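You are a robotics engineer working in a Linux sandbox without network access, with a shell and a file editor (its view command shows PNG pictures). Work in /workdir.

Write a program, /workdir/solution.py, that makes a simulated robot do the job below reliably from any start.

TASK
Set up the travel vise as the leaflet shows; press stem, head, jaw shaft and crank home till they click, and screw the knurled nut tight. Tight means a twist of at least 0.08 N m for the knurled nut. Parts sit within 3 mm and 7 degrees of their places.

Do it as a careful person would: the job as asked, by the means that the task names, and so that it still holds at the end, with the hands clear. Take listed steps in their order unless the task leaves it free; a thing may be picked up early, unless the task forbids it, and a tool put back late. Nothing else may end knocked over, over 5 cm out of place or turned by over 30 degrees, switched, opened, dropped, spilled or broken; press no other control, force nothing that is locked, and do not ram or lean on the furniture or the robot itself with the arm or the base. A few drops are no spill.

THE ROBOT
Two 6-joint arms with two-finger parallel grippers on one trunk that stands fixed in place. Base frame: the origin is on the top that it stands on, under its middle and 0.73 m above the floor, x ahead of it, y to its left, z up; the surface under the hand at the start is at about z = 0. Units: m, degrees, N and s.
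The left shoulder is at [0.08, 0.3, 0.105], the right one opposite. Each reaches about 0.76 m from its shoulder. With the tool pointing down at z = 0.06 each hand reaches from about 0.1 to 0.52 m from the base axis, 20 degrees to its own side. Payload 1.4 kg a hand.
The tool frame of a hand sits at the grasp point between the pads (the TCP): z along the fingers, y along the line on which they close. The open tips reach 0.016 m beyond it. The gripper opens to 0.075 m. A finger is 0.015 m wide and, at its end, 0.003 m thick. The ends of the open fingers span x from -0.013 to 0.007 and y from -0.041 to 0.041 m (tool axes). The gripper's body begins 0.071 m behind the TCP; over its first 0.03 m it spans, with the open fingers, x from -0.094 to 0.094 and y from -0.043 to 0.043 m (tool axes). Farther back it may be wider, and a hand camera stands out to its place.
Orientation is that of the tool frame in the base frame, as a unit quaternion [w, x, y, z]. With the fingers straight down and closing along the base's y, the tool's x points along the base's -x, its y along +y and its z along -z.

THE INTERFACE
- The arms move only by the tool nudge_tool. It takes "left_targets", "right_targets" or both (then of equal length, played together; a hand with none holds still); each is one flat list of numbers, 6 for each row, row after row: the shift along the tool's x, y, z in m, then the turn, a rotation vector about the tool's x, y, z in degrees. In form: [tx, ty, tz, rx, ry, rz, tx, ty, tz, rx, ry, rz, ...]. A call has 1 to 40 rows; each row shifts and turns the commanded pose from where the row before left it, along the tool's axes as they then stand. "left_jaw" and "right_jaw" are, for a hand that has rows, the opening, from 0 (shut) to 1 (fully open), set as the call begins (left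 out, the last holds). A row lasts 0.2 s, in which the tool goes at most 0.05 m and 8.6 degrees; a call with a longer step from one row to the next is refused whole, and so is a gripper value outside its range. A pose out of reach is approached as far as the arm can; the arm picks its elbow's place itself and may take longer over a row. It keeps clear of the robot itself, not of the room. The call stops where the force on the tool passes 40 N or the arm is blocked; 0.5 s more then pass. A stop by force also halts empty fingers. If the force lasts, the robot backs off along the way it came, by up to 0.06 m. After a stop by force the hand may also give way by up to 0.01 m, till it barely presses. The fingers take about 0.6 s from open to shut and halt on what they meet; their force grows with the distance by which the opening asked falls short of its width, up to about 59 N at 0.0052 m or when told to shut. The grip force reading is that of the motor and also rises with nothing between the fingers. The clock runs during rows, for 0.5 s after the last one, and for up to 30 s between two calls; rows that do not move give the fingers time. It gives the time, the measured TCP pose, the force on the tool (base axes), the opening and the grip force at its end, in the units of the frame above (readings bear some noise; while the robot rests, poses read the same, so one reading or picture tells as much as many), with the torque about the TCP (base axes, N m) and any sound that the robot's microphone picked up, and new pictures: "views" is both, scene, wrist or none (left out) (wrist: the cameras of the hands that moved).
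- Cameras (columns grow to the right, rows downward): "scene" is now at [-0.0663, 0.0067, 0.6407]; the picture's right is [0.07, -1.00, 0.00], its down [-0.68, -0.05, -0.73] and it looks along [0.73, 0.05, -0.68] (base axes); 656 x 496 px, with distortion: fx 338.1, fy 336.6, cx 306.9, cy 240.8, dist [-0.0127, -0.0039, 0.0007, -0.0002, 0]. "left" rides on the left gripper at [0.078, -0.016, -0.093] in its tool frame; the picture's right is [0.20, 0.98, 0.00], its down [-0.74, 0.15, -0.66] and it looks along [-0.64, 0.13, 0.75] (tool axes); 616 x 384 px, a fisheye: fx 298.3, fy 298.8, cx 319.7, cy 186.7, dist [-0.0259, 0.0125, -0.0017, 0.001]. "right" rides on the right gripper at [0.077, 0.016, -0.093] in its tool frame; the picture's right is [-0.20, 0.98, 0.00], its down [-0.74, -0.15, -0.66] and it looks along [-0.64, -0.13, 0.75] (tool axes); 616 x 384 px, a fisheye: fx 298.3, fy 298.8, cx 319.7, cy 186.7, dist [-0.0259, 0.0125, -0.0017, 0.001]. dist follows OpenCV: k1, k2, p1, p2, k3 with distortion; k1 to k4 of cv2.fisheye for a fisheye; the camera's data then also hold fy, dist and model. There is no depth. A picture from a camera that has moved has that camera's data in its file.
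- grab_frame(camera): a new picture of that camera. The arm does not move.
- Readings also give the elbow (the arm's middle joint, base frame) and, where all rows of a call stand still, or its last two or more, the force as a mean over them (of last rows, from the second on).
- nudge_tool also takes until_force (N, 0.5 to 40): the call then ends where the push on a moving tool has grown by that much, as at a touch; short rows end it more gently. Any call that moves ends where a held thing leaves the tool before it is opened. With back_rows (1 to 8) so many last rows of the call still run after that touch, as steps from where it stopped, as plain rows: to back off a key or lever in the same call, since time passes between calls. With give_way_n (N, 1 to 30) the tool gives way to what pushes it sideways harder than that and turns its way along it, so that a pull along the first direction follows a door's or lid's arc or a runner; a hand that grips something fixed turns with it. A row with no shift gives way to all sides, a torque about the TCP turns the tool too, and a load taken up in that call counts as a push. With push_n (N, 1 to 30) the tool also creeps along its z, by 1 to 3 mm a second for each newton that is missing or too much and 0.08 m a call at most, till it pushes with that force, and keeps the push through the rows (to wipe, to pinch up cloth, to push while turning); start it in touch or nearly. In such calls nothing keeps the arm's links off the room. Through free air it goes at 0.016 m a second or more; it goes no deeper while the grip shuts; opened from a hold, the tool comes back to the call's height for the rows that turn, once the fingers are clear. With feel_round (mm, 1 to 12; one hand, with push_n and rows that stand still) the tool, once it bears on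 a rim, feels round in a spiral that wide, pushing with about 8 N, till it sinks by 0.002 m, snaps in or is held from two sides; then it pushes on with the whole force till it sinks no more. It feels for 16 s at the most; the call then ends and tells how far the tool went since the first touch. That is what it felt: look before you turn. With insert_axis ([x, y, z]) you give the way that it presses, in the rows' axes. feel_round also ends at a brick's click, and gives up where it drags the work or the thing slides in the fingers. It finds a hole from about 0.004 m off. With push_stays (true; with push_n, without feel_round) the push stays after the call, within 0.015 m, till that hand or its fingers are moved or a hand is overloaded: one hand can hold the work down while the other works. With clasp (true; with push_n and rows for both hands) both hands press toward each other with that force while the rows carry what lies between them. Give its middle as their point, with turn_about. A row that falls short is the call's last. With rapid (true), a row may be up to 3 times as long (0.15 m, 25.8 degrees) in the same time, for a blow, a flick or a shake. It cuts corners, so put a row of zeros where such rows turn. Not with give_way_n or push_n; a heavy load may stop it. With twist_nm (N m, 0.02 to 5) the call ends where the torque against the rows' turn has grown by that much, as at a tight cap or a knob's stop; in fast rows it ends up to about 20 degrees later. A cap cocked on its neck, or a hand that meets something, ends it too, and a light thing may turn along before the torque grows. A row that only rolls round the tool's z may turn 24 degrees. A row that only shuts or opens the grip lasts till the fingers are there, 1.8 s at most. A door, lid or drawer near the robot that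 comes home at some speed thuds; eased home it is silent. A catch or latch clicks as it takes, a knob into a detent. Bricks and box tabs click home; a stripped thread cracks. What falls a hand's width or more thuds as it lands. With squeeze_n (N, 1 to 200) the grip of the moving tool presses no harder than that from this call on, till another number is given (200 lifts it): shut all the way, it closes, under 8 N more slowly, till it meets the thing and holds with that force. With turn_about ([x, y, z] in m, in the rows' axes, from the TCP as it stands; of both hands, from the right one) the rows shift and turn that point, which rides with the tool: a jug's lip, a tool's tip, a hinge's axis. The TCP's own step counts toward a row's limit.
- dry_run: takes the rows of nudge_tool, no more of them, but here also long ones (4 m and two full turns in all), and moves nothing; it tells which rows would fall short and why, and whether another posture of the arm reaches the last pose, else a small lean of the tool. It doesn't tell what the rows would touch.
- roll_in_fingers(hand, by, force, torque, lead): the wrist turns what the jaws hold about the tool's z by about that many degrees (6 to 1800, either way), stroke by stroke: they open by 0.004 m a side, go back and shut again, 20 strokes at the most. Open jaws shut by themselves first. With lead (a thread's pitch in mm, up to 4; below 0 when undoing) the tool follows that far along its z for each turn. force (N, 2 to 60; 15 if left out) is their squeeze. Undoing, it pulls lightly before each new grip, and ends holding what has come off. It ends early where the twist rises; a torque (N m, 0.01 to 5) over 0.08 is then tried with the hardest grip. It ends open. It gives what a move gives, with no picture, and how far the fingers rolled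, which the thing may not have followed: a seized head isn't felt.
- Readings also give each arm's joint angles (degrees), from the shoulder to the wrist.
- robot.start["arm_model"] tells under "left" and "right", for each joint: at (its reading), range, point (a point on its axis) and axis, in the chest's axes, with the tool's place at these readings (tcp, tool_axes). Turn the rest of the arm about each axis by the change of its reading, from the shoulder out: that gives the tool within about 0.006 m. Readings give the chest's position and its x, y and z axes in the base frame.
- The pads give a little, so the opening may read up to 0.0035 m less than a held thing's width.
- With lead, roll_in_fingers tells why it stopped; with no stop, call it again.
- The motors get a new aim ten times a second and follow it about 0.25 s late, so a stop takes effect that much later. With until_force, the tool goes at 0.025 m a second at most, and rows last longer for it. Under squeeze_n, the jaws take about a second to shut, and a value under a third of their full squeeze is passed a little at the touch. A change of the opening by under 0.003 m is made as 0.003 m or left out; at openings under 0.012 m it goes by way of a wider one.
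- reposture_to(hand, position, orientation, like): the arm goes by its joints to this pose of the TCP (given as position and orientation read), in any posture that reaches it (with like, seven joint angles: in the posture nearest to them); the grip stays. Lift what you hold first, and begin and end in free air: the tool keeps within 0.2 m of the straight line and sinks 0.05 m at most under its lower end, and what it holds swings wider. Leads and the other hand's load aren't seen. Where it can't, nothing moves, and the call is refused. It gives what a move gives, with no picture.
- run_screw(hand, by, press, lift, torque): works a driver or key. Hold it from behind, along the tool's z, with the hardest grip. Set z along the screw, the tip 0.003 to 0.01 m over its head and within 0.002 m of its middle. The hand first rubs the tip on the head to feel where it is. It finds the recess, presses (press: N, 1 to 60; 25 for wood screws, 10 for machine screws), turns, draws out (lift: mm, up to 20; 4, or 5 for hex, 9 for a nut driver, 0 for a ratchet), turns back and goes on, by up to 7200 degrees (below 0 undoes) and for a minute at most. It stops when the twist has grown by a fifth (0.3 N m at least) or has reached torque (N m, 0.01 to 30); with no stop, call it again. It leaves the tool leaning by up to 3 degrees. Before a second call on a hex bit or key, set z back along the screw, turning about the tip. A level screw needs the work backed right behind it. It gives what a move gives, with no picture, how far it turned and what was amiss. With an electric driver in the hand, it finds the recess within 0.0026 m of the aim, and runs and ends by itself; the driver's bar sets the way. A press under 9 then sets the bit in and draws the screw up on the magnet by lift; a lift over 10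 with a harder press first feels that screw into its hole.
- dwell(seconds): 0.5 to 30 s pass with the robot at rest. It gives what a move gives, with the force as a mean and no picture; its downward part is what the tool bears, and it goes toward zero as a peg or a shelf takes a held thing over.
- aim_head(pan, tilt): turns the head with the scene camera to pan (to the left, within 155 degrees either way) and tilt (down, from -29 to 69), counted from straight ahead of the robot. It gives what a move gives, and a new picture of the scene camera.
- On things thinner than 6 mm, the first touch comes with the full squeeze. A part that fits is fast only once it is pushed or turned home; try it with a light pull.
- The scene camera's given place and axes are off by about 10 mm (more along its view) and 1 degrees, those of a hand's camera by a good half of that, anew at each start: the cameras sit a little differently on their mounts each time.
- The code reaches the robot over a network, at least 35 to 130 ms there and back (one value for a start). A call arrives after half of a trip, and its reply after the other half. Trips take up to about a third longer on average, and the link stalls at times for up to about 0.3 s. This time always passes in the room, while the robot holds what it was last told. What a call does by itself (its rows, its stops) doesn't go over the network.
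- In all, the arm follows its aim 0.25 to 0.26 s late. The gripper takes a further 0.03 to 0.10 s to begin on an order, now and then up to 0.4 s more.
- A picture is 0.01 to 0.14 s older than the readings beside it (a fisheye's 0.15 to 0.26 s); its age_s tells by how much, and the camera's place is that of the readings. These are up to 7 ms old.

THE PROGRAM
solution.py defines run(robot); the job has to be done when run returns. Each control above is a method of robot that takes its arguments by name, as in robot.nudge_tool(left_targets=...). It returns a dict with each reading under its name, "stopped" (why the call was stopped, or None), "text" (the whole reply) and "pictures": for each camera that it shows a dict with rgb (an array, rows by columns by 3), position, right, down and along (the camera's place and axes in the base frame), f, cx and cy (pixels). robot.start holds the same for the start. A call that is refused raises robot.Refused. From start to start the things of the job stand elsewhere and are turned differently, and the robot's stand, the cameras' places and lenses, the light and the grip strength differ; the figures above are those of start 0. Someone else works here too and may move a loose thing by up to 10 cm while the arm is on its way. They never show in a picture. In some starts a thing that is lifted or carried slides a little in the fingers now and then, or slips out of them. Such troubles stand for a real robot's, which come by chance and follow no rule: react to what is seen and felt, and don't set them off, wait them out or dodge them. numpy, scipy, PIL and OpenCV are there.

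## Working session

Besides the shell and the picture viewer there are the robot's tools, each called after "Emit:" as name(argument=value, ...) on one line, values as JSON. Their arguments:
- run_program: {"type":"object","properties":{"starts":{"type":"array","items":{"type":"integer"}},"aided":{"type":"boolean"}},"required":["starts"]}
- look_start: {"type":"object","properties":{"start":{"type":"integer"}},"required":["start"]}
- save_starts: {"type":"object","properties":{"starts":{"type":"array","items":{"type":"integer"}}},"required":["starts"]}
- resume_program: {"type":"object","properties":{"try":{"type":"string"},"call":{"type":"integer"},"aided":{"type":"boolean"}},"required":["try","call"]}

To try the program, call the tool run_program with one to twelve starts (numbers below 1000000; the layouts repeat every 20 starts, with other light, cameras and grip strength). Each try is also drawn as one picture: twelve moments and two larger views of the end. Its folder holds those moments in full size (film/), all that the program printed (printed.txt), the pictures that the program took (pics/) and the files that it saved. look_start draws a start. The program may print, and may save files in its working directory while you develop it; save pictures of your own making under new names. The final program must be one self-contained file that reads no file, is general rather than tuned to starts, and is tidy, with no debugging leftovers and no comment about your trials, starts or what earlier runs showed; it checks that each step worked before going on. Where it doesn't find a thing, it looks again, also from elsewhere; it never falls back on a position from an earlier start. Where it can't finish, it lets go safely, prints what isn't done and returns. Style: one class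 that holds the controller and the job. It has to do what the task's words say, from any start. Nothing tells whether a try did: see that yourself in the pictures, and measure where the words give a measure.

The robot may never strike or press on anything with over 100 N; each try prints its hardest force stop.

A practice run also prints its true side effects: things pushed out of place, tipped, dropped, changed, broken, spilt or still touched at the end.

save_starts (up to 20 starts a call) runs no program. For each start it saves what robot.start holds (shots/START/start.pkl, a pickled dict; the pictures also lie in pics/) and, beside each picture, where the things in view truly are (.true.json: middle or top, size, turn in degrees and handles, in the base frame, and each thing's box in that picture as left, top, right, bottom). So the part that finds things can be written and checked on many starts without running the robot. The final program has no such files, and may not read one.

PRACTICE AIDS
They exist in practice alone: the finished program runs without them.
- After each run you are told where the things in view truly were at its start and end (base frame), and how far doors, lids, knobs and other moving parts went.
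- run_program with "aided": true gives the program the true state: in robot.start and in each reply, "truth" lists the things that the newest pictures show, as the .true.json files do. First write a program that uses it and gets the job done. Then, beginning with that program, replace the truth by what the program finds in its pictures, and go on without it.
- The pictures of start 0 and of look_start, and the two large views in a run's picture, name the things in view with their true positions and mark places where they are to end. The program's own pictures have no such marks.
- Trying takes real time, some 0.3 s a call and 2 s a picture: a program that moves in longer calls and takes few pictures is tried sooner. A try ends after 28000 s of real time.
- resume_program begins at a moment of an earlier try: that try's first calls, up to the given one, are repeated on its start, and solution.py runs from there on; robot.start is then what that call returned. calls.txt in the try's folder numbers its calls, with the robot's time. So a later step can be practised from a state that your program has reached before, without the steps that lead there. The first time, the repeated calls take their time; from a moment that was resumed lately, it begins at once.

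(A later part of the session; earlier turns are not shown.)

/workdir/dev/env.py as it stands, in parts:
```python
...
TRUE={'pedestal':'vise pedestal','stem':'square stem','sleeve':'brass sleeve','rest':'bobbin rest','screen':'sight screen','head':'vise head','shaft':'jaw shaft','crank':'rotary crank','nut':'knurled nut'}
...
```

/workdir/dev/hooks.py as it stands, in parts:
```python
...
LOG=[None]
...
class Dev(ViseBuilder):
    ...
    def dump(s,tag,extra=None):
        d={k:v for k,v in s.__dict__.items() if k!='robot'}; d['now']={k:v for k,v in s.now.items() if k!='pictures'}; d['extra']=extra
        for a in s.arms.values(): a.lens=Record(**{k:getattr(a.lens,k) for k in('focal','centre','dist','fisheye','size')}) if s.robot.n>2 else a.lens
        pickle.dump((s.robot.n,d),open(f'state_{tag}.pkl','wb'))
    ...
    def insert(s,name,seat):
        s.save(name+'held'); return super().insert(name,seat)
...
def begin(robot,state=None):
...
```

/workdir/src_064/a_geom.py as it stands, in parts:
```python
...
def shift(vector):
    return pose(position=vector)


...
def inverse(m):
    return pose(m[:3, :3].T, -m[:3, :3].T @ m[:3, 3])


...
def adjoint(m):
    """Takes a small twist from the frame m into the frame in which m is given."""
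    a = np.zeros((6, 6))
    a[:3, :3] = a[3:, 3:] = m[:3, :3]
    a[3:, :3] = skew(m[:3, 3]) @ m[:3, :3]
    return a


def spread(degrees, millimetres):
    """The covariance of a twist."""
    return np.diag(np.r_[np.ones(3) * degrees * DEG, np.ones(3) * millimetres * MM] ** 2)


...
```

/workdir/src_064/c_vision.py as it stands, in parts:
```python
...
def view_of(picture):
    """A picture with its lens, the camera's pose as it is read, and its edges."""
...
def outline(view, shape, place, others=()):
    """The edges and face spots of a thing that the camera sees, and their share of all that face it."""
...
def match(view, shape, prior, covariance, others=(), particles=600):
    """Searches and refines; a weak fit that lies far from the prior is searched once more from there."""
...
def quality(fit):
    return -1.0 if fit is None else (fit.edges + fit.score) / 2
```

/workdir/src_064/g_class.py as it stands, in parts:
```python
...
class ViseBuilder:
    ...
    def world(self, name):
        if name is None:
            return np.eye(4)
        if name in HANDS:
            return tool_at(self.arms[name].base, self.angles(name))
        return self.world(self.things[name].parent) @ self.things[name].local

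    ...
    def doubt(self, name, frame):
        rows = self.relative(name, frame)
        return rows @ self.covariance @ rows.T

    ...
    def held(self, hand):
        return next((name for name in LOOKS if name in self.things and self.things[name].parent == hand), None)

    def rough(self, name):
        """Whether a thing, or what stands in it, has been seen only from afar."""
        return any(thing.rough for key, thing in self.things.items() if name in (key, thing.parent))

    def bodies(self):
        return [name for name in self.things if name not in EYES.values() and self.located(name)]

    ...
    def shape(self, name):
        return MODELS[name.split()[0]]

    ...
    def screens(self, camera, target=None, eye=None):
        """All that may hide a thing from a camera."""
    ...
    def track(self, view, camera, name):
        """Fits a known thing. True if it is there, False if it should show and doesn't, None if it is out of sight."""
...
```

```bash
cd /workdir && cat src/h_plan.py; cat dev/hooks.py
```

```text
    def reachable(self, hand, tool):
        """A pose, turned about the TCP as far as the ends of the joints need it to be."""
        arm, weights = self.arms[hand], np.array([0.01, 0.01, 0.01, 1, 1, 1])
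        low, high = arm.limits + arm.offset + np.radians([[3, 3, 20, 3, 3, 3], [-3] * 6])
        q = angles_for(arm.base, tool)
        for _ in range(6 * ((q < low) | (q > high)).any()):
            q = np.clip(q, low, high)
            free, back = (q > low) & (q < high), inverse(tool_at(arm.base, q))
            rows = weights[:, None] * (adjoint(back) @ jacobian(arm.base, q))[:, free]
            q[free] += np.clip(np.linalg.lstsq(rows, weights * to_twist(back @ tool), rcond=None)[0], -0.3, 0.3)
        return tool_at(arm.base, np.clip(q, low, high))

    def aim_camera(self, hand, points, name, distance, slope, across=0 * X):
        """Brings a hand's camera to where it sees points, looking down by the sine of a slope and across a direction.
        False if there is no such place."""
        arm, mount, middle = self.arms[hand], self.things[EYES[hand]].local, points.mean(0)
        swing = np.arctan2(*(middle - arm.base)[1::-1])
        angles = np.radians(list(itertools.product(range(60, 200, 10), range(-60, 61, 15), range(-90, 91, 30))))
        tools = np.tile(np.eye(4), (len(angles), 1, 1))
        tools[:, :3, :3] = (rotations(Z, swing) @ rotations(Y, angles[:, 0]) @ rotations(X, angles[:, 1])
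                            @ rotations(Z, angles[:, 2]))
        sight = unit(np.array([-0.38, -0.09 * np.sign(mount[1, 3]), 0.92]))
        tools[:, :3, 3] = middle - tools[:, :3, :3] @ (mount[:3, 3] + distance * sight)
        q, sights = angles_for(arm.base, tools), tools[:, :3, :3] @ sight
        costs = self.strain(hand, tools) + 0.2 * np.abs(q - arm.q).sum(1) + 8 * ramp(np.abs(q[:, 0]), 1.4, 2.2)
        costs += 4 * np.abs(sights[:, 2] + slope) + 3 * (unit(sights[:, :2]) @ unit(across[:2])) ** 4
        obstacles, options = self.obstacles(hand) + self.clutter(), [(np.inf, None)] * 8
        for k in np.argsort(costs)[:200]:
            promising = costs[k] < min(options[7][0], options[0][0] + 3)
            if promising and self.clearance(hand, q[k:k + 1], WIDEST, obstacles) > 0.02:
                eye = tools[k] @ mount
                seen = carry(inverse(eye), points)
                lost = hidden(seen, self.screens(hand, name, eye)) | ~in_picture(arm.lens, seen)
                options = sorted(options + [(costs[k] + 6 * lost.mean(), k)], key=lambda option: option[0])
        for (cost, k), effort in zip(options[:8] + options[:4], [0] * 8 + [400] * 4):
            path = cost < np.inf and self.way_to(hand, q[k], WIDEST, effort, False)
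            if path:
                self.follow(hand, path, WIDEST)
                return True
        return False

    def seats(self, name):
        """The poses in which a part may sit in the vise."""
        if name == 'pedestal':
            return [self.site]
        fit = FITS[name]
        parent = self.world(fit.parent) if fit.parent in self.done else self.seats(fit.parent)[0]
        return [parent @ seat for seat in fit.seats]

    def lying(self, name):
        """The pose of a part to plan with: clear of the table, even if it seems to reach into it."""
        return shift(max(0.7 * MM - carry(self.world(name), HULLS[name])[:, 2].min(), 0) * Z) @ self.world(name)

    def room_on_table(self, name, places, keep_site_free=True):
        """How far a part at each of these poses is from all else on the table."""
        shape = LOAD_BALLS[name]
        spheres = np.concatenate([shape[:, :3] @ places[:, :3, :3].transpose(0, 2, 1) + places[:, None, :3, 3],
                                  np.broadcast_to(shape[:, 3:], (len(places), len(shape), 1))], -1)
        solids = [(self.shape(other).solids, self.world(other)) for other in self.bodies()
                  if other != name and self.things[other].parent not in HANDS]
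        solids += [item[:2] for item in self.clutter()] + keep_site_free * [(WORK_ROOM, self.site)]
        solids += [(MAST + MOUNTS, np.eye(4))]
        return np.min([distance_to(*item, spheres, 0.04) for item in solids], axis=0)

    def stages(self, name):
        """Free poses on the table at which a part can be set down, with a cost for being near other things or
        near where it was set down before."""
        look, middle = LOOKS[name], MODELS[name].middle
        stances = look.stances + look.knocked * (name in self.fumbled or bool(look.stances[0].stand))
        stances = [shift(-carry(stance.pose, middle) * [1, 1, 0]) @ stance.pose
                   for stance in stances if not stance.stand]
        places = np.array([shift([x, y, 0]) @ turn(Z, yaw) @ stance
                           for x in np.arange(0.17, 0.43, 0.05) for y in np.arange(-0.25, 0.21, 0.05)
                           for stance in stances for yaw in range(0, 360, 30)])
        room = self.room_on_table(name, places)
        chosen = np.argsort(self.random.uniform(0, 0.004, len(room)) - room)[:max(300, 150 * len(stances))]
        chosen = chosen[room[chosen] > 0.012]
        middles = places[chosen, :3] @ np.r_[middle, 1]
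        used = sum(np.linalg.norm(middles - point, axis=1) < 0.06 for point in self.staged[name])
        return places[chosen], ramp(room[chosen], 0.04, 0.01) + used

    def passable(self, name, hand, grips, k, tool, back, more=(), graze=1 * MM):
        """The opening with which the hand can take or leave a part in a grip at a tool pose, or None. It carries it
        as far as back, and keeps clear of some more obstacles; the balls round it may graze things."""
        base = self.arms[hand].base
        obstacles = self.obstacles(hand, (name, other_hand(hand))) + self.clutter() + list(more)
        q = angles_for(base, np.array([shift(t * back) @ tool for t in (0, 0.3, 0.6, 1)]))
        if self.clearance(hand, q, grips.widths[k], obstacles).min() < -graze:
            return None
        q = angles_for(base, np.array([self.reachable(hand, tool @ shift(-t * HOVER * Z)) for t in (0, 0.3, 0.6, 1)]))
        obstacles.append((MODELS[name].solids, tool @ inverse(grips.poses[k]), 0))
        for extra, needed in ((0.024, 3 * MM), (0.016, 1 * MM), (0.012, -graze)):
            rooms = self.clearance(hand, q, min(grips.widths[k] + extra, WIDEST), obstacles, floor=needed + 1 * MM)
            if rooms.min() > needed and rooms[-1] > 4 * MM:
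                return min(grips.widths[k] + extra, WIDEST)
        return None

    def handling(self, name, places, back=LIFT * Z, lean=0):
        """What it costs each hand to hold a part in each grip at these places, and to move back from there by a vector.
        With a lean, the part is turned by that about the line of the pads and stands on an edge."""
        grips = GRIPS[name]
        local = grips.poses @ shift(PAD) @ turn(Y, lean) @ shift(-PAD)
        ups, drops = np.einsum('pi,kij->pkj', places[:, 2], local), np.zeros((len(places), len(local)))
        if lean:
            rows, stance = np.unique(np.round(places[:, 2], 6), axis=0, return_inverse=True)
            heights = np.einsum('pi,kij->pkj', rows, local @ np.linalg.inv(grips.poses))
            drops = ((heights[..., :3] @ HULLS[name].T).min(-1) + heights[..., 3])[stance.ravel()]
        tips = ups[..., 3] - drops + 0.016 * ups[..., 2] - np.abs(ups[..., 1]) * (grips.widths / 2 + 0.008)
        body = ups[..., 3] - drops - 0.061 * ups[..., 2] - 0.08 * np.abs(ups[..., 0])
        p, k = np.nonzero((tips - 5 * MM * np.abs(ups[..., 0]) + 2 * MM * ups[..., 0] > 1.5 * MM) & (body > 0.01))

        def tool(place, grip):
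            return places[place] @ local[grip] - drops[place, grip][..., None, None] * (shift(Z) - np.eye(4))
        tools, costs = tool(p, k), np.full((len(places), len(HANDS), len(local)), np.inf, np.float32)
        for h, hand in enumerate(HANDS):
            costs[p, h, k] = self.strain(hand, tools) + 0.5 * self.strain(hand, shift(back) @ tools)
        return Record(back=back, costs=costs, tool=tool, openings={})

    def plan(self, name, aside=False):
        """The first of the cheapest moves that bring a part to its seat: the hand, the grip, the opening, and either
        the seat's number or the place on the table where it is to be gripped anew. None if there is no such move."""
        grips, fit, seats = GRIPS[name], FITS.get(name), np.array(self.seats(name))
        rolls = range(0, 360, 15 if name == 'nut' and self.world(name)[2, 2] < 0.9 else 360)
        first = self.handling(name, self.lying(name) @ np.array([turn(Z, roll) for roll in rolls]))
        last = self.handling(name, seats, seats[0, :3, :3] @ -fit.way * (fit.travel + 0.012) if fit else LIFT * Z)
        first.costs += grips.costs + self.penalties[name]
        last.costs += self.fitting_costs(name, seats) + self.penalties[name]
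        entered = self.entered(name)
        if entered:
            last.costs[np.argsort([gap(seat, self.world(name))[1] for seat in seats])[1:]] = np.inf
        takes, leaves = None, []

        def least(costs):
            return tuple(np.unravel_index(np.argmin(costs), costs.shape))

        def holds(step, index):
            place, hand, k = index
            if index not in step.openings:
                step.openings[index] = self.passable(name, HANDS[hand], grips, k, step.tool(place, k), step.back)
            if step.openings[index] is None:
                step.costs[index] = np.inf
            return step.openings[index]

        for _ in range(1200):
            held, lying = [np.minimum(last.costs.min(0), 20 if aside else np.inf)], [None]
            if takes is None and not entered and (aside or (first.costs + held[0]).min() > REGRIP + 1.5):
                stages, crowding = self.stages(name)
                takes = self.handling(name, stages)
                takes.costs += grips.costs
                for lean in range(-LEANS.get(name, 0), LEANS.get(name, 0) + 1, 10):
                    leaves.append(self.handling(name, stages, lean=lean))
                    leaves[-1].costs += crowding[:, None, None] + REGRIP + abs(lean) / 8
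            if takes:
                leaving = np.minimum.reduce([leave.costs for leave in leaves])
                for _ in range(3):
                    lying.append((takes.costs + held[-1]).min((1, 2)))
                    held.append((leaving + lying[-1][:, None, None]).min(0))
            totals = first.costs.min(0) + held
            totals[0] += np.inf if aside else 0
            regrips, hand, k = least(totals)
            if totals.min() == np.inf:
                break
            roll = np.argmin(first.costs[:, hand, k])
            steps = [(first, (roll, hand, k))]
            for left in range(regrips, 0, -1):
                index = (np.argmin(leaving[:, hand, k] + lying[left]), hand, k)
                hand, k = least(takes.costs[index[0]] + held[left - 1])
                steps += [(min(leaves, key=lambda leave: leave.costs[index]), index), (takes, (index[0], hand, k))]
            steps.append((last, (np.argmin(last.costs[:, hand, k]), hand, k)))
            if all([holds(*step) for step in steps[:2 if aside else None]]):
                step, (place, hand, k) = steps[1]
                self.reframe(name, turn(Z, rolls[roll]))
                return Record(name=name, hand=HANDS[hand], grip=k, opening=holds(*steps[0]),
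                              seat=place if step is last else None,
                              place=step.tool(place, k) @ inverse(grips.poses[k]))
        return None

    def plan_haul(self, name):
        """A pinch that lifts a part where no proper grip fits, best one in which it can be laid down as it was laid
        out: the hand, the grip, the opening, and the point that the fingers close on."""
        grips = loose_grips(name, self.lying(name))
        tools = self.lying(name) @ grips.poses
        costs = np.array([self.strain(hand, tools) + self.strain(hand, shift(LIFT * Z) @ tools) for hand in HANDS])
        costs += grips.costs + 4 * ramp(overturned(name, -grips.poses[:, :3, 2]), 55, 135)
        costs += self.random.uniform(0, 1, costs.shape)
        order = np.unravel_index(np.argsort(costs, axis=None)[:np.isfinite(costs).sum()], costs.shape)
        for graze, (h, k) in itertools.product((1 * MM, 4.5 * MM), zip(*order)):
            opening = self.passable(name, HANDS[h], grips, k, tools[k], LIFT * Z, graze=graze)
            if opening:
                return HANDS[h], grips.poses[k], opening, grips.handles[k]
        spheres = np.r_[carry(self.world(name), MODELS[name].middle), MODELS[name].radius][None]
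        self.keep_clutter(lambda solids, place: distance_to(solids, place, spheres) > 0.03)
        raise RuntimeError(f'the {name} lies where no hand can get at it')

    def fitting_costs(self, name, seats):
        """What speaks against each grip for putting a part in its seat: a finger that is in the way, a hand that leaves
        no room for the bracing one, or a wrist that can't turn the nut to and fro."""
        poses = GRIPS[name].poses
        costs = np.zeros((len(seats), 2, len(poses)))
        if name in FITS:
            costs[..., np.abs(poses[:, :3, 1] @ FITS[name].way) > 0.9] = np.inf
        if name in BRACING:
            lean, least = np.arcsin(np.clip(poses[:, :3, 2] @ FITS[name].way, -1, 1)) / DEG, BRACING[name].lean
            costs += np.where(lean < least, np.inf, ramp(lean, least + 15, least))
            costs += 3 * np.abs((seats[:, None] @ poses)[:, None, :, 2, 1])
            costs[:, HANDS.index(BRACING[name].hand)] = np.inf
        if name in STEEPEST:
            costs += np.where(steep(name, poses), 0, 2 if name == 'stem' and not self.entered(name) else np.inf)
        if name == 'nut':
            for sign, (stroke, most) in itertools.product((-1, 1), ((SHORTEST_STROKE + 10, np.inf), (STROKE, 1.5))):
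                turned_seats = seats @ turn(Z, sign * stroke / 2)
                costs += np.minimum(self.handling(name, turned_seats, FITS[name].travel * Z).costs / 2, most)
        return costs
"""dev wrappers: logging, overlays, checkpoints"""
exec(open("/workdir/dev/env.py").read())
import os
def fmt(t): return np.round(np.asarray(t)*np.r_[[57.3]*3,[1000]*3],1).tolist()
LOG=[None]
def log(*a):
    if LOG[0] is None: LOG[0]=open('log.txt','a')
    print(*a,file=LOG[0],flush=True)
class Spy:
    def __init__(s,r,n=0): s.r=r; s.n=n; s.start=r.start; s.Refused=r.Refused; s.truth=r.start.get('truth'); s.t=0
    def __getattr__(s,k):
        f=getattr(s.r,k)
        def g(**kw):
            rep=f(**kw)
            if k!='dry_run' or True: s.n+=1
            if rep.get('truth') and rep.get('pictures'): s.truth=rep['truth']
            s.t=rep.get('t',s.t); s.last=rep
            extra=[l for l in rep['text'].split('\n') if any(w in l.lower() for w in('sound','click','thud','reach','stopp','slip','roll','crack','heard','left the'))]
            if extra or rep.get('stopped'): log('   #',s.n,k,rep.get('stopped'),' | '.join(extra)[:400])
            return rep
        return g
class Dev(ViseBuilder):
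    npic=0
    def picture(s,c):
        v=super().picture(c); v.n=s.robot.n; s.dump(f'p{v.n:03d}',(c,s.robot.last['pictures'][c])); return v
    def absorb(s,name,eye,fit):
        s.fits=getattr(s,'fits',{}); tw=to_twist(inverse(s.world(name))@s.world(eye)@fit.place); s.fits[name]=f"{name[:4]} {quality(fit)*100:.0f}"; b=inverse(s.world(eye))@s.world(name)@shift(s.shape(name).middle if name not in HANDS else 0*X)
        super().absorb(name,eye,fit); g=gap(b,inverse(s.world(eye))@s.world(name)@shift(s.shape(name).middle if name not in HANDS else 0*X))
        if g[0]>.0005 or g[1]>.7: s.fits[name]+=f' d{g[0]*1000:.1f},{g[1]:.1f}'
    def snap(s,view,camera,tag=''):
        im=cv2.resize(gam(view.rgb[...,::-1],.8),None,fx=2,fy=2,interpolation=cv2.INTER_CUBIC); back=inverse(s.world(EYES[camera]))
        for n in s.bodies():
            o=outline(view,s.shape(n),back@s.world(n),s.screens(camera,n)); st=getattr(view,'seen',{}).get(n)
            for p in o.pixels: cv2.circle(im,tuple(np.rint((p*2+.5)*16).astype(int)),10,{True:(0,255,0),False:(0,0,255),None:(255,0,255)}[st],-1,cv2.LINE_AA,4)
        if view.fisheye: im=im[::-1,::-1]
        cv2.imwrite(f'o{s.robot.n:03d}_{camera}{tag}.jpg',im)
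    def look(s,camera,*a,**k):
        s.fits={}; t=time.time(); v=super().look(camera,*a,**k)
        log(' look',s.robot.n,camera[0],'; '.join(s.fits.values()),'MISS' if False in v.seen.values() else '',[n for n,x in v.seen.items() if x is False] or ''); s.snap(v,camera); return v
    def spot(s,view,camera,name,*a,**k):
        s.fits={}; t=time.time(); r=super().spot(view,camera,name,*a,**k)
        log(' spot',s.robot.n,camera,name,r,s.fits.get(name),s.versus(name),f'{time.time()-t:.1f}s')
        if name=='nut' or camera!='scene': s.snap(view,camera,'s')
        return r
    def perches(s,name,*a):
        t=time.time(); r=super().perches(name,*a); log(' perches',s.robot.n,name,[np.round(carry(w,MODELS[name].middle)*1000).tolist() for w in r],f'{time.time()-t:.0f}s'); return r
    def find_perched(s,name,*a):
        r=super().find_perched(name,*a); log('PERCH',s.robot.n,name,r,s.versus(name),np.round(s.world(name)[2,:3],2) if name in s.things else ''); return r
    def orient_nut(s):
        b=s.world('nut')[:3,2]; super().orient_nut(); log('ORIENT',s.robot.n,np.round(b,1),np.round(s.world('nut')[:3,2],1),s.versus('nut'))
    def versus(s,name):
        if name not in s.things: return ''
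        W=s.world(name); c=carry(W,MODELS[name].middle)*1000; out=f'at {np.round(c,1).tolist()} yaw {heading(W):.1f}'
        for t in s.robot.truth or []:
            if t['name']==TRUE.get(name): out+=f" err {np.round(c-np.array(t['centre'])*1000,1).tolist()} tyaw {t['yaw']} tilt {t['tilt']}"
        return out
    def route(s,hand,goal,*o):
        t=time.time(); p=super().route(hand,goal,*o)
        if p is None and o[-1] or time.time()-t>2: log(' route',hand,p and len(p),f'{time.time()-t:.1f}s')
        return p
    def report(s,name,seat,depth,tag=''):
        d=s.depth(name,seat); f=FITS[name]; a=s.offset(name,seat); a=a[np.abs(f.way)<.5]; r=to_twist(inverse(s.world(f.parent)@seat)@s.world(name))[:3]/DEG
        log(f'  {s.robot.n} {tag} at {d*1000:.1f} side {np.round(a*1000,1).tolist()} rot {np.round(r,1).tolist()}')
    trace=None
    def push(s,hand,tool,force,*a):
        super().push(hand,tool,force,*a)
        if s.trace: s.trace.append(f'{s.depth(*s.trace[0])*1000:.1f}'+(f'/{np.linalg.norm(force):.0f}N' if np.linalg.norm(force)>.4 else ''))
    def traced(s,f,name,seat,*a):
        s.trace=[(name,seat)]
        try: return f(name,seat,*a)
        finally:
            t=s.trace[1:]; s.trace=None; s.report(name,seat,0,f.__name__+' '+' '.join(t if len(t)<14 or f.__name__=='press' else t[:3]+['..']+t[-9:]))
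    def feed(s,*a): return s.traced(super().feed,*a)
    def seek(s,*a): return s.traced(super().seek,*a)
    def press(s,*a): return s.traced(super().press,*a)
    def plan(s,name,*a):
        t=time.time(); m=super().plan(name,*a)
        if m is None: log('PLAN',name,'NONE'); return m
        T=s.world(name)@GRIPS[name].poses[m.grip]
        log('PLAN',name,m.hand,'grip',m.grip,'seat',m.seat,f'open {m.opening*1000:.0f} q',np.round(angles_for(s.arms[m.hand].base,T)/DEG).tolist(),'->',np.round(angles_for(s.arms[m.hand].base,m.place@GRIPS[name].poses[m.grip])/DEG).tolist(),np.round(m.place[:3,3]*1000).tolist(),np.round(m.place[2,:3],2),f'{time.time()-t:.1f}s'); return m
    def set_jaw(s,hand,o,**k):
        n=s.held(hand); super().set_jaw(hand,o,**k)
        if o==0 and not getattr(s,'quiet',0): log(' jaw',s.robot.n,hand,f'{o*1000:.0f} -> {s.arms[hand].opening*1000:.1f}',s.now[hand+'_grasp_force'])
    def settle(s,hand,tool,*a,**k):
        n=s.robot.n; super().settle(hand,tool,*a,**k); m=to_twist(inverse(tool)@s.world(hand))
        if np.linalg.norm(m[3:])>0.002: log(' settle',n,s.robot.n,fmt(m))
    def dump(s,tag,extra=None):
        d={k:v for k,v in s.__dict__.items() if k!='robot'}; d['now']={k:v for k,v in s.now.items() if k!='pictures'}; d['extra']=extra
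        for a in s.arms.values(): a.lens=Record(**{k:getattr(a.lens,k) for k in('focal','centre','dist','fisheye','size')}) if s.robot.n>2 else a.lens
        pickle.dump((s.robot.n,d),open(f'state_{tag}.pkl','wb'))
    def save(s,tag):
        s.dump(tag); log('== checkpoint',tag,'call',s.robot.n,'t',s.robot.t,'offs',[np.round(a.offset/DEG,1).tolist() for a in s.arms.values()])
    def swing(s,seat,angle,depth,force=0):
        T=super().swing(seat,angle,depth,force); a=s.arms[s.things['nut'].parent]; tw=to_twist(inverse(tool_at(a.base,a.q))@tool_at(a.base,a.aim))[:3]
        s.__dict__.setdefault('sw',[]).append((angle,T,-(tool_at(a.base,a.q)[:3,:3]@tw)[2]/DEG,s.depth('nut',seat)*1000)); return T
    def start_thread(s,seat):
        s.sw=[]; r=super().start_thread(seat); log('  thread',r,' '.join(f'{a}:{d:.1f}' for a,T,L,d in s.sw)); return r
    def screw(s,seat):
        s.sw=[]; s.quiet=True
        try: return super().screw(seat)
        finally:
            s.quiet=False; w=np.array(s.sw+[(0,0,0,0)]); pickle.dump(w,open('screw.pkl','wb')); w=w[:-1]; f=w[w[:,0]>w[:,0].min()] if len(w) else w
            if len(f): log(f'  screw {len(f)} steps range {w[:,0].min()}..{w[:,0].max()} T {np.median(f[:,1]):.3f}+-{f[:-7,1].std():.3f} first {np.round(f[:8,1]*100)} last {np.round(f[-9:,1]*100)} L {np.median(f[:,2]):.2f}+-{f[:-7,2].std():.2f} {np.round(f[-9:,2],1)}')
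    def leave(s,name,depth):
        r=super().leave(name,depth); s.report(name,FITS[name].seats[0],0,f'left {r}'); return r
    def insert(s,name,seat):
        s.save(name+'held'); return super().insert(name,seat)
    drops={}
    def follow(s,hand,path,opening):
        n=s.held(hand)
        if s.drops.get(n):
            f=s.drops[n].pop(0); k=min(int(f*(len(path)-1)),len(path)-2); t=f*(len(path)-1)-k
            super().follow(hand,path[:k+1]+[path[k]+t*(path[k+1]-path[k])],opening); log('TROUBLE forced drop',n,np.round(s.world(n)[:3,3]*1000))
            s.drive({hand:[s.arms[hand].aim,s.arms[hand].aim]},**{hand+'_jaw':1.0}); s.set_jaw(hand,0); raise RuntimeError('dropped')
        if n:
            z=max(tool_at(s.arms[hand].base,np.linspace(a,b,10))[:,2,3].max() for a,b in zip(path,path[1:]))
            if z>.2: log(' high',n,f'{z*1000:.0f}',len(path))
        super().follow(hand,path,opening)
    def attempt(s,action,*a,**k):
        def act(*a):
            try: return action(*a)
            except Exception as e:
                import traceback; log('TROUBLE',s.robot.n,e if isinstance(e,RuntimeError) else 'BUG '+repr(e)+str(traceback.extract_tb(e.__traceback__)[-1].line),' < '.join(f.name for f in traceback.extract_tb(e.__traceback__)[:0:-1])); s.save(f't{s.robot.n}'); raise
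        r=super().attempt(act,*a,**k); n=a[0] if a else action.__name__
        log('STEP',n,r,s.versus(n if a else 'pedestal'))
        if r: 
            s.done.append(n) if a else s.done.append('pedestal') if n=='set_pedestal' else 0
            s.save(n); s.done.pop() if a or n=='set_pedestal' else 0
        return r
    def recover(s):
        try: super().recover()
        except Exception as e:
            import traceback; log('TROUBLE in recover',s.robot.n,e if isinstance(e,RuntimeError) else 'BUG '+repr(e)+str(traceback.extract_tb(e.__traceback__)[-1].line),' < '.join(f.name for f in traceback.extract_tb(e.__traceback__)[:0:-1])); raise
    def go_on(s):
        for name in ('pedestal',*FITS):
            if name in s.done: continue
            if not (s.attempt(s.mount,name) if name in FITS else s.attempt(s.set_pedestal)): break
            s.done.append(name)
        s.attempt(s.clear_hands,tries=3)
def begin(robot,state=None):
    if state is None: return Dev(Spy(robot))
    n,d=pickle.load(open(state,'rb')); j=Dev.__new__(Dev); j.__dict__.update(d); j.robot=Spy(robot,n)
    for k,v in dict(last_places={},staged={n:[] for n in LOOKS},helper=None,steady_aim=None,move=None,clicked=set(),penalties={n:np.zeros((2,len(g.poses))) for n,g in GRIPS.items()}).items(): j.__dict__.setdefault(k,v)
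    if any(p.shape[1]!=len(GRIPS[n].poses) for n,p in j.penalties.items()): j.penalties={n:np.zeros((2,len(g.poses))) for n,g in GRIPS.items()}; j.move=None
    for t in j.things.values(): t.__dict__.setdefault('laid',True)
    if 'clutter' in j.__dict__:
        j.patches=[Record(solids=[solid((c[0][0].corners-c[0][0].middle*[1,1,0])/MM,DARK)],ray=carry(inverse(j.world(EYES['scene'])),c[0][0].middle*[1,1,0])) for c in j.__dict__.pop('clutter')]
    for h,a in j.arms.items():
        a.__dict__.setdefault('trail',[]); a.bounds=a.limits+INSET
        if not hasattr(a,'lens'): a.lens=view_of(pickle.load(open('/workdir/shots/0/start.pkl','rb'))['pictures'][h])
    return j

def replay(run,n):
    """offline: state and view at picture n"""
    f=glob.glob(f'/workdir/runs/{run}*/state_p{n:03d}.pkl')[0]; os.chdir('/workdir/v'); LOG[0]=sys.stdout
    j=begin(Record(start={},Refused=Exception),f); return j,j.extra[0],view_of(j.extra[1])
```

```bash
cd /workdir && cat dev/t62.py; cat dev/env.py; ls runs | tail -60 | tr '\n' ' '; for r in 062 063 066; do echo $r $(ls runs/${r}_*/state_p*.pkl 2>/dev/null | wc -l); done; cat src/c_vision.py
```

```text
"""t62.py NAME RUN n...: prior / tight fit / loose fit of a held part"""
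import sys; sys.path.insert(0,'/workdir/dev')
from hooks import *
name,run,*ns=sys.argv[1:]; ims=[]
for n in map(int,ns):
    j,cam,view=replay(run,n); eye=EYES[cam]; shape=MODELS[name]
    if cam==j.things[name].parent: pass
    else: j.track(view,cam,'pedestal')
    others=j.screens(cam,name); prior=inverse(j.world(eye))@j.world(name)
    cov=j.doubt(name,eye)+spread(.3,.4); fit=match(view,shape,prior,cov,others)
    pads=adjoint(inverse(j.things[name].local)@shift(PAD)); loose=pads@spread([6,8,4],[4,1,4])@pads.T
    mv=match(view,shape,prior,cov+loose,others)
    print(n,cam,'sd',fmt(np.sqrt(np.diag(cov))),*[f'\n    {quality(f):.2f} e{f.edges:.2f} c{f.score:.2f} share {f.seen.share:.2f} {fmt(to_twist(inverse(prior)@f.place))}' for f in (fit,mv) if f])
    for p in (fit.place,mv.place): ims.append(overlay(view,[(shape,p)],size=(380,620),pad=25,others=others))
cv2.imwrite('/workdir/v/a.jpg',tile(ims,4))
import os; os.environ["OMP_NUM_THREADS"]=os.environ["OPENBLAS_NUM_THREADS"]="1"
import sys,pickle,json,time,glob; sys.path.insert(0,'/workdir/dev')
from show import tile,gam
SRC=''.join(open(f).read() for f in sorted(glob.glob('/workdir/src/[a-y]_*.py')))
_f=f'/tmp/src_{__import__("zlib").crc32(SRC.encode())}.py'; open(_f,'w').write(SRC); exec(compile(SRC,_f,'exec'))
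np.set_printoptions(precision=2,suppress=True,linewidth=170)
def overlay(view,items,zoom=4,pad=12,size=None,g=.75,others=()):
    S=[outline(view,s,p,others) for s,p in items]; px=np.vstack([s.pixels for s in S])
    if len(px)==0: return np.zeros((size[1],size[0],3),np.uint8) if size else None
    lo=px.min(0)-pad;hi=px.max(0)+pad
    if size: zoom=min(size[0]/(hi-lo)[0],size[1]/(hi-lo)[1],8); wh=np.array(size)
    else: wh=((hi-lo)*zoom).astype(int)
    c=(lo+hi)/2; sg=-1 if view.fisheye else 1
    A=np.c_[np.eye(2)*zoom*sg,wh/2-c*zoom*sg]
    im=cv2.warpAffine(gam(view.rgb[...,::-1],g),A,tuple(int(x) for x in wh),flags=cv2.INTER_CUBIC)
    for s in S:
        for p,o in zip(s.pixels,s.outer): cv2.circle(im,tuple(np.rint((A@np.r_[p,1])*16).astype(int)),14,(0,255,0) if o else (255,0,255),-1,cv2.LINE_AA,4)
    return im
TRUE={'pedestal':'vise pedestal','stem':'square stem','sleeve':'brass sleeve','rest':'bobbin rest','screen':'sight screen','head':'vise head','shaft':'jaw shaft','crank':'rotary crank','nut':'knurled nut'}
def true_pose(n,t):
    R=turn(Z,t['yaw'])
    if n=='head': R=R@turn(X,90)
    if n=='shaft': R=R@turn(Z,180)
    if n=='crank': R=R@turn(Z,90)@turn(X,-90)@turn(X,-7.1)
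    return shift(t['centre'])@R@shift(-MODELS[n].middle)
061_start104 061_start105 061_start106 061_start107 061_start108 061_start109 061_start110 061_start111 062_start100 062_start101 062_start112 062_start113 062_start114 062_start115 062_start116 062_start117 062_start118 062_start119 062_start121 062_start141 063_start161 063_start162 063_start163 063_start164 063_start165 063_start168 063_start170 063_start172 063_start173 063_start176 063_start178 063_start179 064_start200 064_start201 064_start202 064_start203 064_start204 064_start205 064_start206 064_start207 064_start208 064_start209 064_start210 064_start211 065_start212 065_start213 065_start214 065_start215 065_start216 065_start217 065_start218 065_start219 065_start224 065_start228 065_start229 065_start231 066_start204 066_start213 066_start215 066_start219 062 1754
063 1571
066 569
# ---------------------------------------------------------------- pictures

ORIENTATIONS = 8
BLURS = (1.0, 2.2, 4.5, 9.0)


def view_of(picture):
    """A picture with its lens, the camera's pose as it is read, and its edges."""
    rgb = picture['rgb'].astype(np.float32)
    axes = Rotation.from_matrix(np.array([picture['right'], picture['down'], picture['along']]).T).as_matrix()
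    plain = cv2.morphologyEx(cv2.GaussianBlur(rgb, (0, 0), 0.7), cv2.MORPH_OPEN, np.ones((3, 3), np.uint8))
    return Record(rgb=rgb, read=pose(axes, picture['position']), focal=np.array([picture['f'], picture['fy']]),
                  centre=np.array([picture['cx'], picture['cy']]), dist=np.array(picture['dist']),
                  fisheye=picture['model'] == 'fisheye', size=np.array(rgb.shape[1::-1]), maps={},
                  slopes=[cv2.Sobel(plain, -1, dx, 1 - dx, scale=0.125) for dx in (1, 0)],
                  light=cv2.GaussianBlur(plain.mean(2), (0, 0), 2) + 40)


def project(view, points):
    """The pixels of points in the camera's frame."""
    k = view.dist
    radial = np.hypot(points[..., 0], points[..., 1]) + 1e-12
    if view.fisheye:
        angle = np.arctan2(radial, points[..., 2])
        flat = points[..., :2] * (angle * np.polyval([k[3], k[2], k[1], k[0], 1], angle ** 2) / radial)[..., None]
    else:
        flat = points[..., :2] / np.maximum(points[..., 2:], radial[..., None] / 2)
        square = (flat ** 2).sum(-1, keepdims=True)
        lean = k[3:1:-1]
        flat = flat * (np.polyval([k[4], k[1], k[0], 1], square) + 2 * (flat @ lean)[..., None]) + square * lean
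    return flat * view.focal + view.centre


def rays_of(view, pixels):
    """The directions, in the camera's frame, in which pixels look."""
    def direction(flat):
        radial = np.linalg.norm(flat, axis=-1, keepdims=True) + 1e-9
        angle = radial if view.fisheye else np.arctan(radial)
        return np.concatenate([flat / radial * np.sin(angle), np.cos(angle)], axis=-1)
    flat = (pixels - view.centre) / view.focal
    for _ in range(4):
        flat = flat + (pixels - project(view, direction(flat))) / view.focal
    return direction(flat)


def in_picture(view, points):
    pixels = project(view, points)
    return ((pixels > 4) & (pixels < view.size - 5)).all(-1) & (unit(points)[..., 2] > 0.55)


def sample(image, pixels):
    grid = pixels.astype(np.float32).reshape(len(pixels), -1, 2)
    values = cv2.remap(image, grid, None, cv2.INTER_LINEAR, borderMode=cv2.BORDER_REPLICATE)
    return values.reshape(pixels.shape[:-1] + image.shape[2:])


def ramp(values, zero, one):
    return np.clip((values - zero) / (one - zero), 0, 1)


def colour_maps(view):
    """For each colour of the models, how well each pixel fits it."""
    smooth = np.log(cv2.GaussianBlur(view.rgb, (0, 0), 0.8) + 6)
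    red, blue = smooth[..., 0] - smooth[..., 1], smooth[..., 2] - smooth[..., 1]
    level = smooth.mean(2)
    level = level - np.percentile(level[::4, ::4], 70)
    grey = ramp(np.hypot(red, blue), 0.38, 0.22)
    return np.array([grey * ramp(level, -0.2, -0.45),
                     ramp(-blue - red, 0.12, 0.28) * ramp(red, -0.15, -0.05) * ramp(red + 0.4 * blue, 0.35, 0.2),
                     ramp(red + 0.7 * blue, 0.25, 0.45),
                     ramp(blue - red, 0.45, 0.7) * ramp(blue, 0.15, 0.3),
                     grey * ramp(level, -0.9, -0.4),
                     grey * ramp(level, -0.4, -0.1),
                     ramp(red, 0.15, 0.25) * ramp(red, 0.8, 0.6)])


def edge_evidence(across, along, light):
    """How much the slopes across and along a line speak for an edge there, from 0 to 1."""
    strength = np.maximum(across - along, 0) / light ** 2
    return strength / (strength + 0.04 ** 2)


def maps_of(view, level):
    """Edge evidence by orientation, and the colour maps, both widened for a search at this level."""
    if level not in view.maps:
        if level == 0:
            gx, gy = view.slopes
            xx, xy, yy = ((a * b).sum(2) for a, b in ((gx, gx), (gx, gy), (gy, gy)))
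            edges = []
            for angle in np.arange(ORIENTATIONS) * np.pi / ORIENTATIONS:
                c, s = np.float32(np.cos(angle)), np.float32(np.sin(angle))
                across = c * c * xx + 2 * c * s * xy + s * s * yy
                edges.append(edge_evidence(across, 2 * (xx + yy - across), view.light))
            view.maps[0] = np.concatenate([edges, colour_maps(view)]).astype(np.float32)
        else:
            size = 2 * int(BLURS[level] * 0.5) + 1
            view.maps[level] = np.array([
                cv2.GaussianBlur(cv2.dilate(m, np.ones((size, size), np.uint8)) if i < ORIENTATIONS else m,
                                 (0, 0), BLURS[level] * 0.5) for i, m in enumerate(maps_of(view, 0))])
    return view.maps[level]


def pixel_motion(view, place, points):
    """The pixels of a thing's points, and how they move with a twist of the thing."""
    seen = carry(place, points)
    pixels = project(view, seen)
    by_shift = np.stack([(project(view, seen + 1e-5 * place[:3, i]) - pixels) / 1e-5 for i in range(3)], -1)
    return pixels, np.concatenate([np.cross(points[:, None], by_shift), by_shift], -1)


def screen_of(solids, place, margin):
    """Solids at a place in the camera's frame, as something that hides what lies behind it."""
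    middles = carry(place, np.array([s.middle for s in solids]))
    sines = (np.array([s.radius for s in solids]) + margin) / np.linalg.norm(middles, axis=1)
    return Record(solids=solids, back=inverse(place), margin=margin, toward=unit(middles),
                  cosines=np.where(sines < 1, np.sqrt(np.abs(1 - sines ** 2)), -1))


def hidden(points, others):
    """Which points in the camera's frame lie behind one of the screens."""
    hit, rays = np.zeros(len(points), bool), unit(points)
    for other in others:
        ahead = (rays @ other.toward.T > other.cosines).any(0)
        if ahead.any():
            hit |= blocked(itertools.compress(other.solids, ahead), other.back[:3, 3], carry(other.back, points),
                           other.margin)
    return hit


def outline(view, shape, place, others=()):
    """The edges and face spots of a thing that the camera sees, and their share of all that face it."""
    eye = inverse(place)[:3, 3]

    toward = unit(eye - shape.points)
    left, right = (toward * shape.left).sum(1), (toward * shape.right).sum(1)
    rim = left * right <= 0
    index = np.nonzero(rim | ((shape.kinds > 0) & (np.minimum(left, right) > 0.15)))[0]
    facing = (unit(eye - shape.spots) * shape.spot_normals).sum(1)
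    spots = np.nonzero(facing > 0.2)[0]
    both = np.vstack([shape.points[index], shape.spots[spots]])
    bare = ~blocked(shape.solids, eye, both)
    visible = bare & in_picture(view, carry(place, both)) & ~hidden(carry(place, both), others)
    index, spots = index[visible[:len(index)]], spots[visible[len(index):]]
    points = shape.points[index]
    pixels, motion = pixel_motion(view, place, points)
    tangents = np.einsum('nij,nj->ni', motion[:, :, 3:], shape.tangents[index])
    lengths = np.linalg.norm(tangents, axis=1) * shape.lengths[index]
    normals = unit(tangents[:, ::-1] * [1, -1])
    outward = unit(np.cross(toward[index], shape.tangents[index]))
    outward *= np.sign((outward * (shape.left + shape.right)[index]).sum(1, keepdims=True) + 1e-9)
    normals *= np.sign(np.einsum('ni,nij,nj->n', normals, motion[:, :, 3:], outward))[:, None]
    beside = points + outward * np.linalg.norm(eye - points, axis=1, keepdims=True) * 2 / view.focal[0]
    outer = rim[index] & ~blocked(shape.solids, eye, eye + 3 * (beside - eye), 0)
    return Record(points=points, pixels=pixels, motion=motion, normals=normals, lengths=lengths, outer=outer,
                  weights=lengths * np.where(outer | (shape.kinds[index] == 2), 1, 0.35), index=index,
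                  colours=shape.colours[index], spots=shape.spots[spots], spot_colours=shape.spot_colours[spots],
                  spot_weights=facing[spots], share=visible.sum() / max(bare.sum(), 1))


def probes(view, seen, place, count):
    """Where to read the maps to score a fit: pixels, their motion, the maps' numbers and weights."""
    def spaced(weights, number):
        return np.searchsorted(np.cumsum(weights), (np.arange(number) + 0.5) / number * weights.sum())
    e = spaced(seen.weights, count)
    angle = np.arctan2(seen.normals[e, 1], seen.normals[e, 0])
    groups = [(seen.pixels[e], seen.motion[e], np.rint(angle / np.pi * ORIENTATIONS).astype(int) % ORIENTATIONS, 0.6)]
    if len(seen.spots):
        shares = np.bincount(seen.spot_colours, seen.spot_weights)[seen.spot_colours]
        s = spaced(seen.spot_weights / np.sqrt(shares), count // 2)
        groups.append((*pixel_motion(view, place, seen.spots[s]), ORIENTATIONS + seen.spot_colours[s], 0.4))
    distinct = seen.lengths * (seen.outer & (seen.colours < STEEL))
    if distinct.any():
        o = spaced(distinct, count // 2)
        groups.append((seen.pixels[o] + 3.5 * seen.normals[o], seen.motion[o], ORIENTATIONS + seen.colours[o], -0.2))
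    pixels, motion, layers = (np.concatenate([g[i] for g in groups]) for i in range(3))
    return pixels, motion, layers, np.concatenate([np.full(len(g[0]), g[3] / len(g[0])) for g in groups])


def scores(view, level, probe, twists):
    pixels, motion, layers, weights = probe
    moved = (twists @ motion.reshape(-1, 6).T).astype(np.float32) + (pixels.ravel() + 0.5).astype(np.float32)
    u, v = (np.clip(moved[:, i::2].astype(np.int32), 0, view.size[i] - 1) for i in range(2))
    return maps_of(view, level).ravel()[(layers * view.size[1] + v) * view.size[0] + u] @ weights


def search(view, shape, place, covariance, others=(), particles=1200):
    """The best scoring twist within the covariance, by a swarm that narrows from coarse to fine."""
    seen = outline(view, shape, place, others)
    if seen.lengths.sum() < 15:
        return np.zeros(6), -1.0
    probe = probes(view, seen, place, 100)
    random = np.random.default_rng(0)
    root = np.linalg.cholesky(covariance)
    effect = probe[1].reshape(-1, 6) @ root
    gains, axes = np.linalg.eigh(effect.T @ effect / len(effect))
    first = min(np.searchsorted(BLURS, np.sqrt(gains[-1]) / 3), len(BLURS) - 1)
    swarm = random.normal(size=(2 * particles, 6)) * 1.2
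    swarm[0] = 0
    for level in [first] + [k for k in range(first, -1, -1) for _ in range(2)]:
        value = scores(view, level, probe, swarm @ root.T) - 0.004 * (swarm ** 2).sum(1)
        best = swarm[np.argsort(-value)[:particles // 20]]
        steps = random.normal(size=(particles, 6)) / np.sqrt(3 + np.abs(gains) / (0.6 * BLURS[level]) ** 2) @ axes.T
        swarm = np.vstack([best, best[random.integers(len(best), size=particles)] + steps])
    return root @ best[0], value.max()


def refine(view, shape, prior, covariance, twist, others=()):
    """Fits the edges to a fraction of a pixel. Gives the pose, its information matrix and its score."""
    stiffness = np.zeros((7, 7))
    stiffness[:6, :6], stiffness[6, 6] = np.linalg.inv(covariance), 1 / 0.3 ** 2
    place, swell = prior @ from_twist(twist), 0.0
    for reach in (3.5, 2.5, 2.0, 1.5):
        seen = outline(view, shape, place, others)
        if seen.lengths.sum() < 15:
            return None
        offsets = np.arange(-reach - 0.5, reach + 0.6, 0.5)
        line = seen.pixels[:, None] + offsets[:, None] * seen.normals[:, None]
        gx, gy = (sample(g, line) for g in view.slopes)
        across = ((gx * seen.normals[:, :1, None] + gy * seen.normals[:, 1:, None]) ** 2).sum(2)
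        along = (gx ** 2 + gy ** 2).sum(2) - across
        slope = np.sqrt(across)
        peaks = (slope[:, 1:-1] >= slope[:, :-2]) & (slope[:, 1:-1] > slope[:, 2:])
        peak = 1 + np.argmax(peaks * slope[:, 1:-1] * np.exp(-(offsets[1:-1] / reach) ** 2), axis=1)
        n = np.arange(len(peak))
        before, top, after = (slope[n, peak + i] for i in (-1, 0, 1))
        found = offsets[peak] + np.clip(0.25 * (after - before) / np.maximum(2 * top - before - after, 1e-6), -0.5, 0.5)
        trust = peaks.any(1) * edge_evidence(across[n, peak], 2 * along[n, peak], sample(view.light, seen.pixels))
        rows = np.c_[np.einsum('ni,nij->nj', seen.normals, seen.motion), seen.outer]
        weights = trust * seen.weights / max(6, seen.weights.sum() / 50) / 0.35 ** 2
        state = np.r_[to_twist(inverse(prior) @ place), 0]
        step = np.r_[np.zeros(6), swell]
        for _ in range(4):
            robust = weights / (1 + ((found - rows @ step) / (0.35 * reach)) ** 2) ** 2
            information = rows.T @ (rows * robust[:, None])
            step = np.linalg.solve(information + stiffness, rows.T @ (robust * found) - stiffness @ state)
        pull = rows.T @ (robust * (found - rows @ step))
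        place, swell = place @ from_twist(step[:6]), step[6]
    share = information[:6, 6] / (information[6, 6] + stiffness[6, 6])
    misses = found - rows @ step
    matched = trust * np.exp(-(misses / 1.2) ** 2)
    colour = scores(view, 0, probes(view, seen, place, 160), step[None, :6])[0]
    return Record(place=place, information=information[:6, :6] - np.outer(share, information[6, :6]), pull=pull[:6],
                  edges=matched @ seen.weights / seen.weights.sum(), score=colour, seen=seen,
                  holes=matched @ (seen.weights * (shape.kinds[seen.index] == 2)) / seen.weights.sum())


def match(view, shape, prior, covariance, others=(), particles=600):
    """Searches and refines; a weak fit that lies far from the prior is searched once more from there."""
    fit = refine(view, shape, prior, covariance, search(view, shape, prior, covariance, others, particles)[0], others)
    if 0.4 < quality(fit) < 0.78 and np.greater(gap(prior, fit.place), (2 * MM, 2)).any():
        twist = search(view, shape, fit.place, covariance / 3, others, particles)[0]
        twist = to_twist(inverse(prior) @ fit.place @ from_twist(twist))
        fit = max(fit, refine(view, shape, prior, covariance, twist, others), key=quality)
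    return fit


def quality(fit):
    return -1.0 if fit is None else (fit.edges + fit.score) / 2
```

```bash
cd /workdir && cat > dev/t63.py <<'EOF'
"""replay all looks with held parts: tight vs loose"""
import sys; sys.path.insert(0,'/workdir/dev')
from hooks import *
import hooks
part=int(sys.argv[1]); out=[]
files=sorted(f for r in ('062','063','066') for f in glob.glob(f'/workdir/runs/{r}_*/state_p*.pkl'))[part::2]
os.chdir('/workdir/v'); LOG[0]=open('/dev/null','w')
for f in files:
    j=begin(Record(start={},Refused=Exception),f); cam=j.extra[0]
    if cam=='scene': continue
    for h in HANDS:
        name=j.held(h)
        if not name: continue
        view=view_of(j.extra[1]); eye=EYES[cam]; shape=MODELS[name]
        if cam!=h:
            e=j.world(eye)[:3,3]
            near=[n for n in j.bodies() if n in LOOKS and not j.rough(n) and np.linalg.norm(j.world(n)[:3,3]-e)<.3]
            near.sort(key=lambda n:-j.shape(n).radius)
            if name not in near: continue
            for n in near[:near.index(name)]: j.track(view,cam,n)
        others=j.screens(cam,name); prior=inverse(j.world(eye))@j.world(name)
        seen=outline(view,shape,prior,others)
        if seen.weights.sum()<50 or seen.share<.2: continue
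        cov=j.doubt(name,eye)+spread(.3,.4); fit=match(view,shape,prior,cov,others)
        pads=adjoint(inverse(j.things[name].local)@shift(PAD)); loose=pads@spread([6,8,4],[4,1,4])@pads.T
        mv=match(view,shape,prior,cov+loose,others) if quality(fit)<.78 else None
        tr=next((t for t in j.now.get('truth') or [] if t['name']==TRUE[name]),None)
        out.append(dict(f=f,name=name,own=cam==h,hand=h,prior=j.world(name),tool=j.world(h),tight=fit and j.world(eye)@fit.place,loose=mv and j.world(eye)@mv.place,qt=quality(fit),ql=quality(mv),truth=tr,share=seen.share,w=seen.weights.sum(),alltruth=j.now.get('truth'),ped=j.world('pedestal') if 'pedestal' in j.things else None))
pickle.dump(out,open(f'/workdir/v/t63_{part}.pkl','wb'))
EOF
(time python dev/t63.py 0) 2>&1 | tail -4 & (python dev/t63.py 1 2>&1 | tail -4); wait
```

```text
real	2m40.984s
user	2m29.373s
sys	0m7.389s
```

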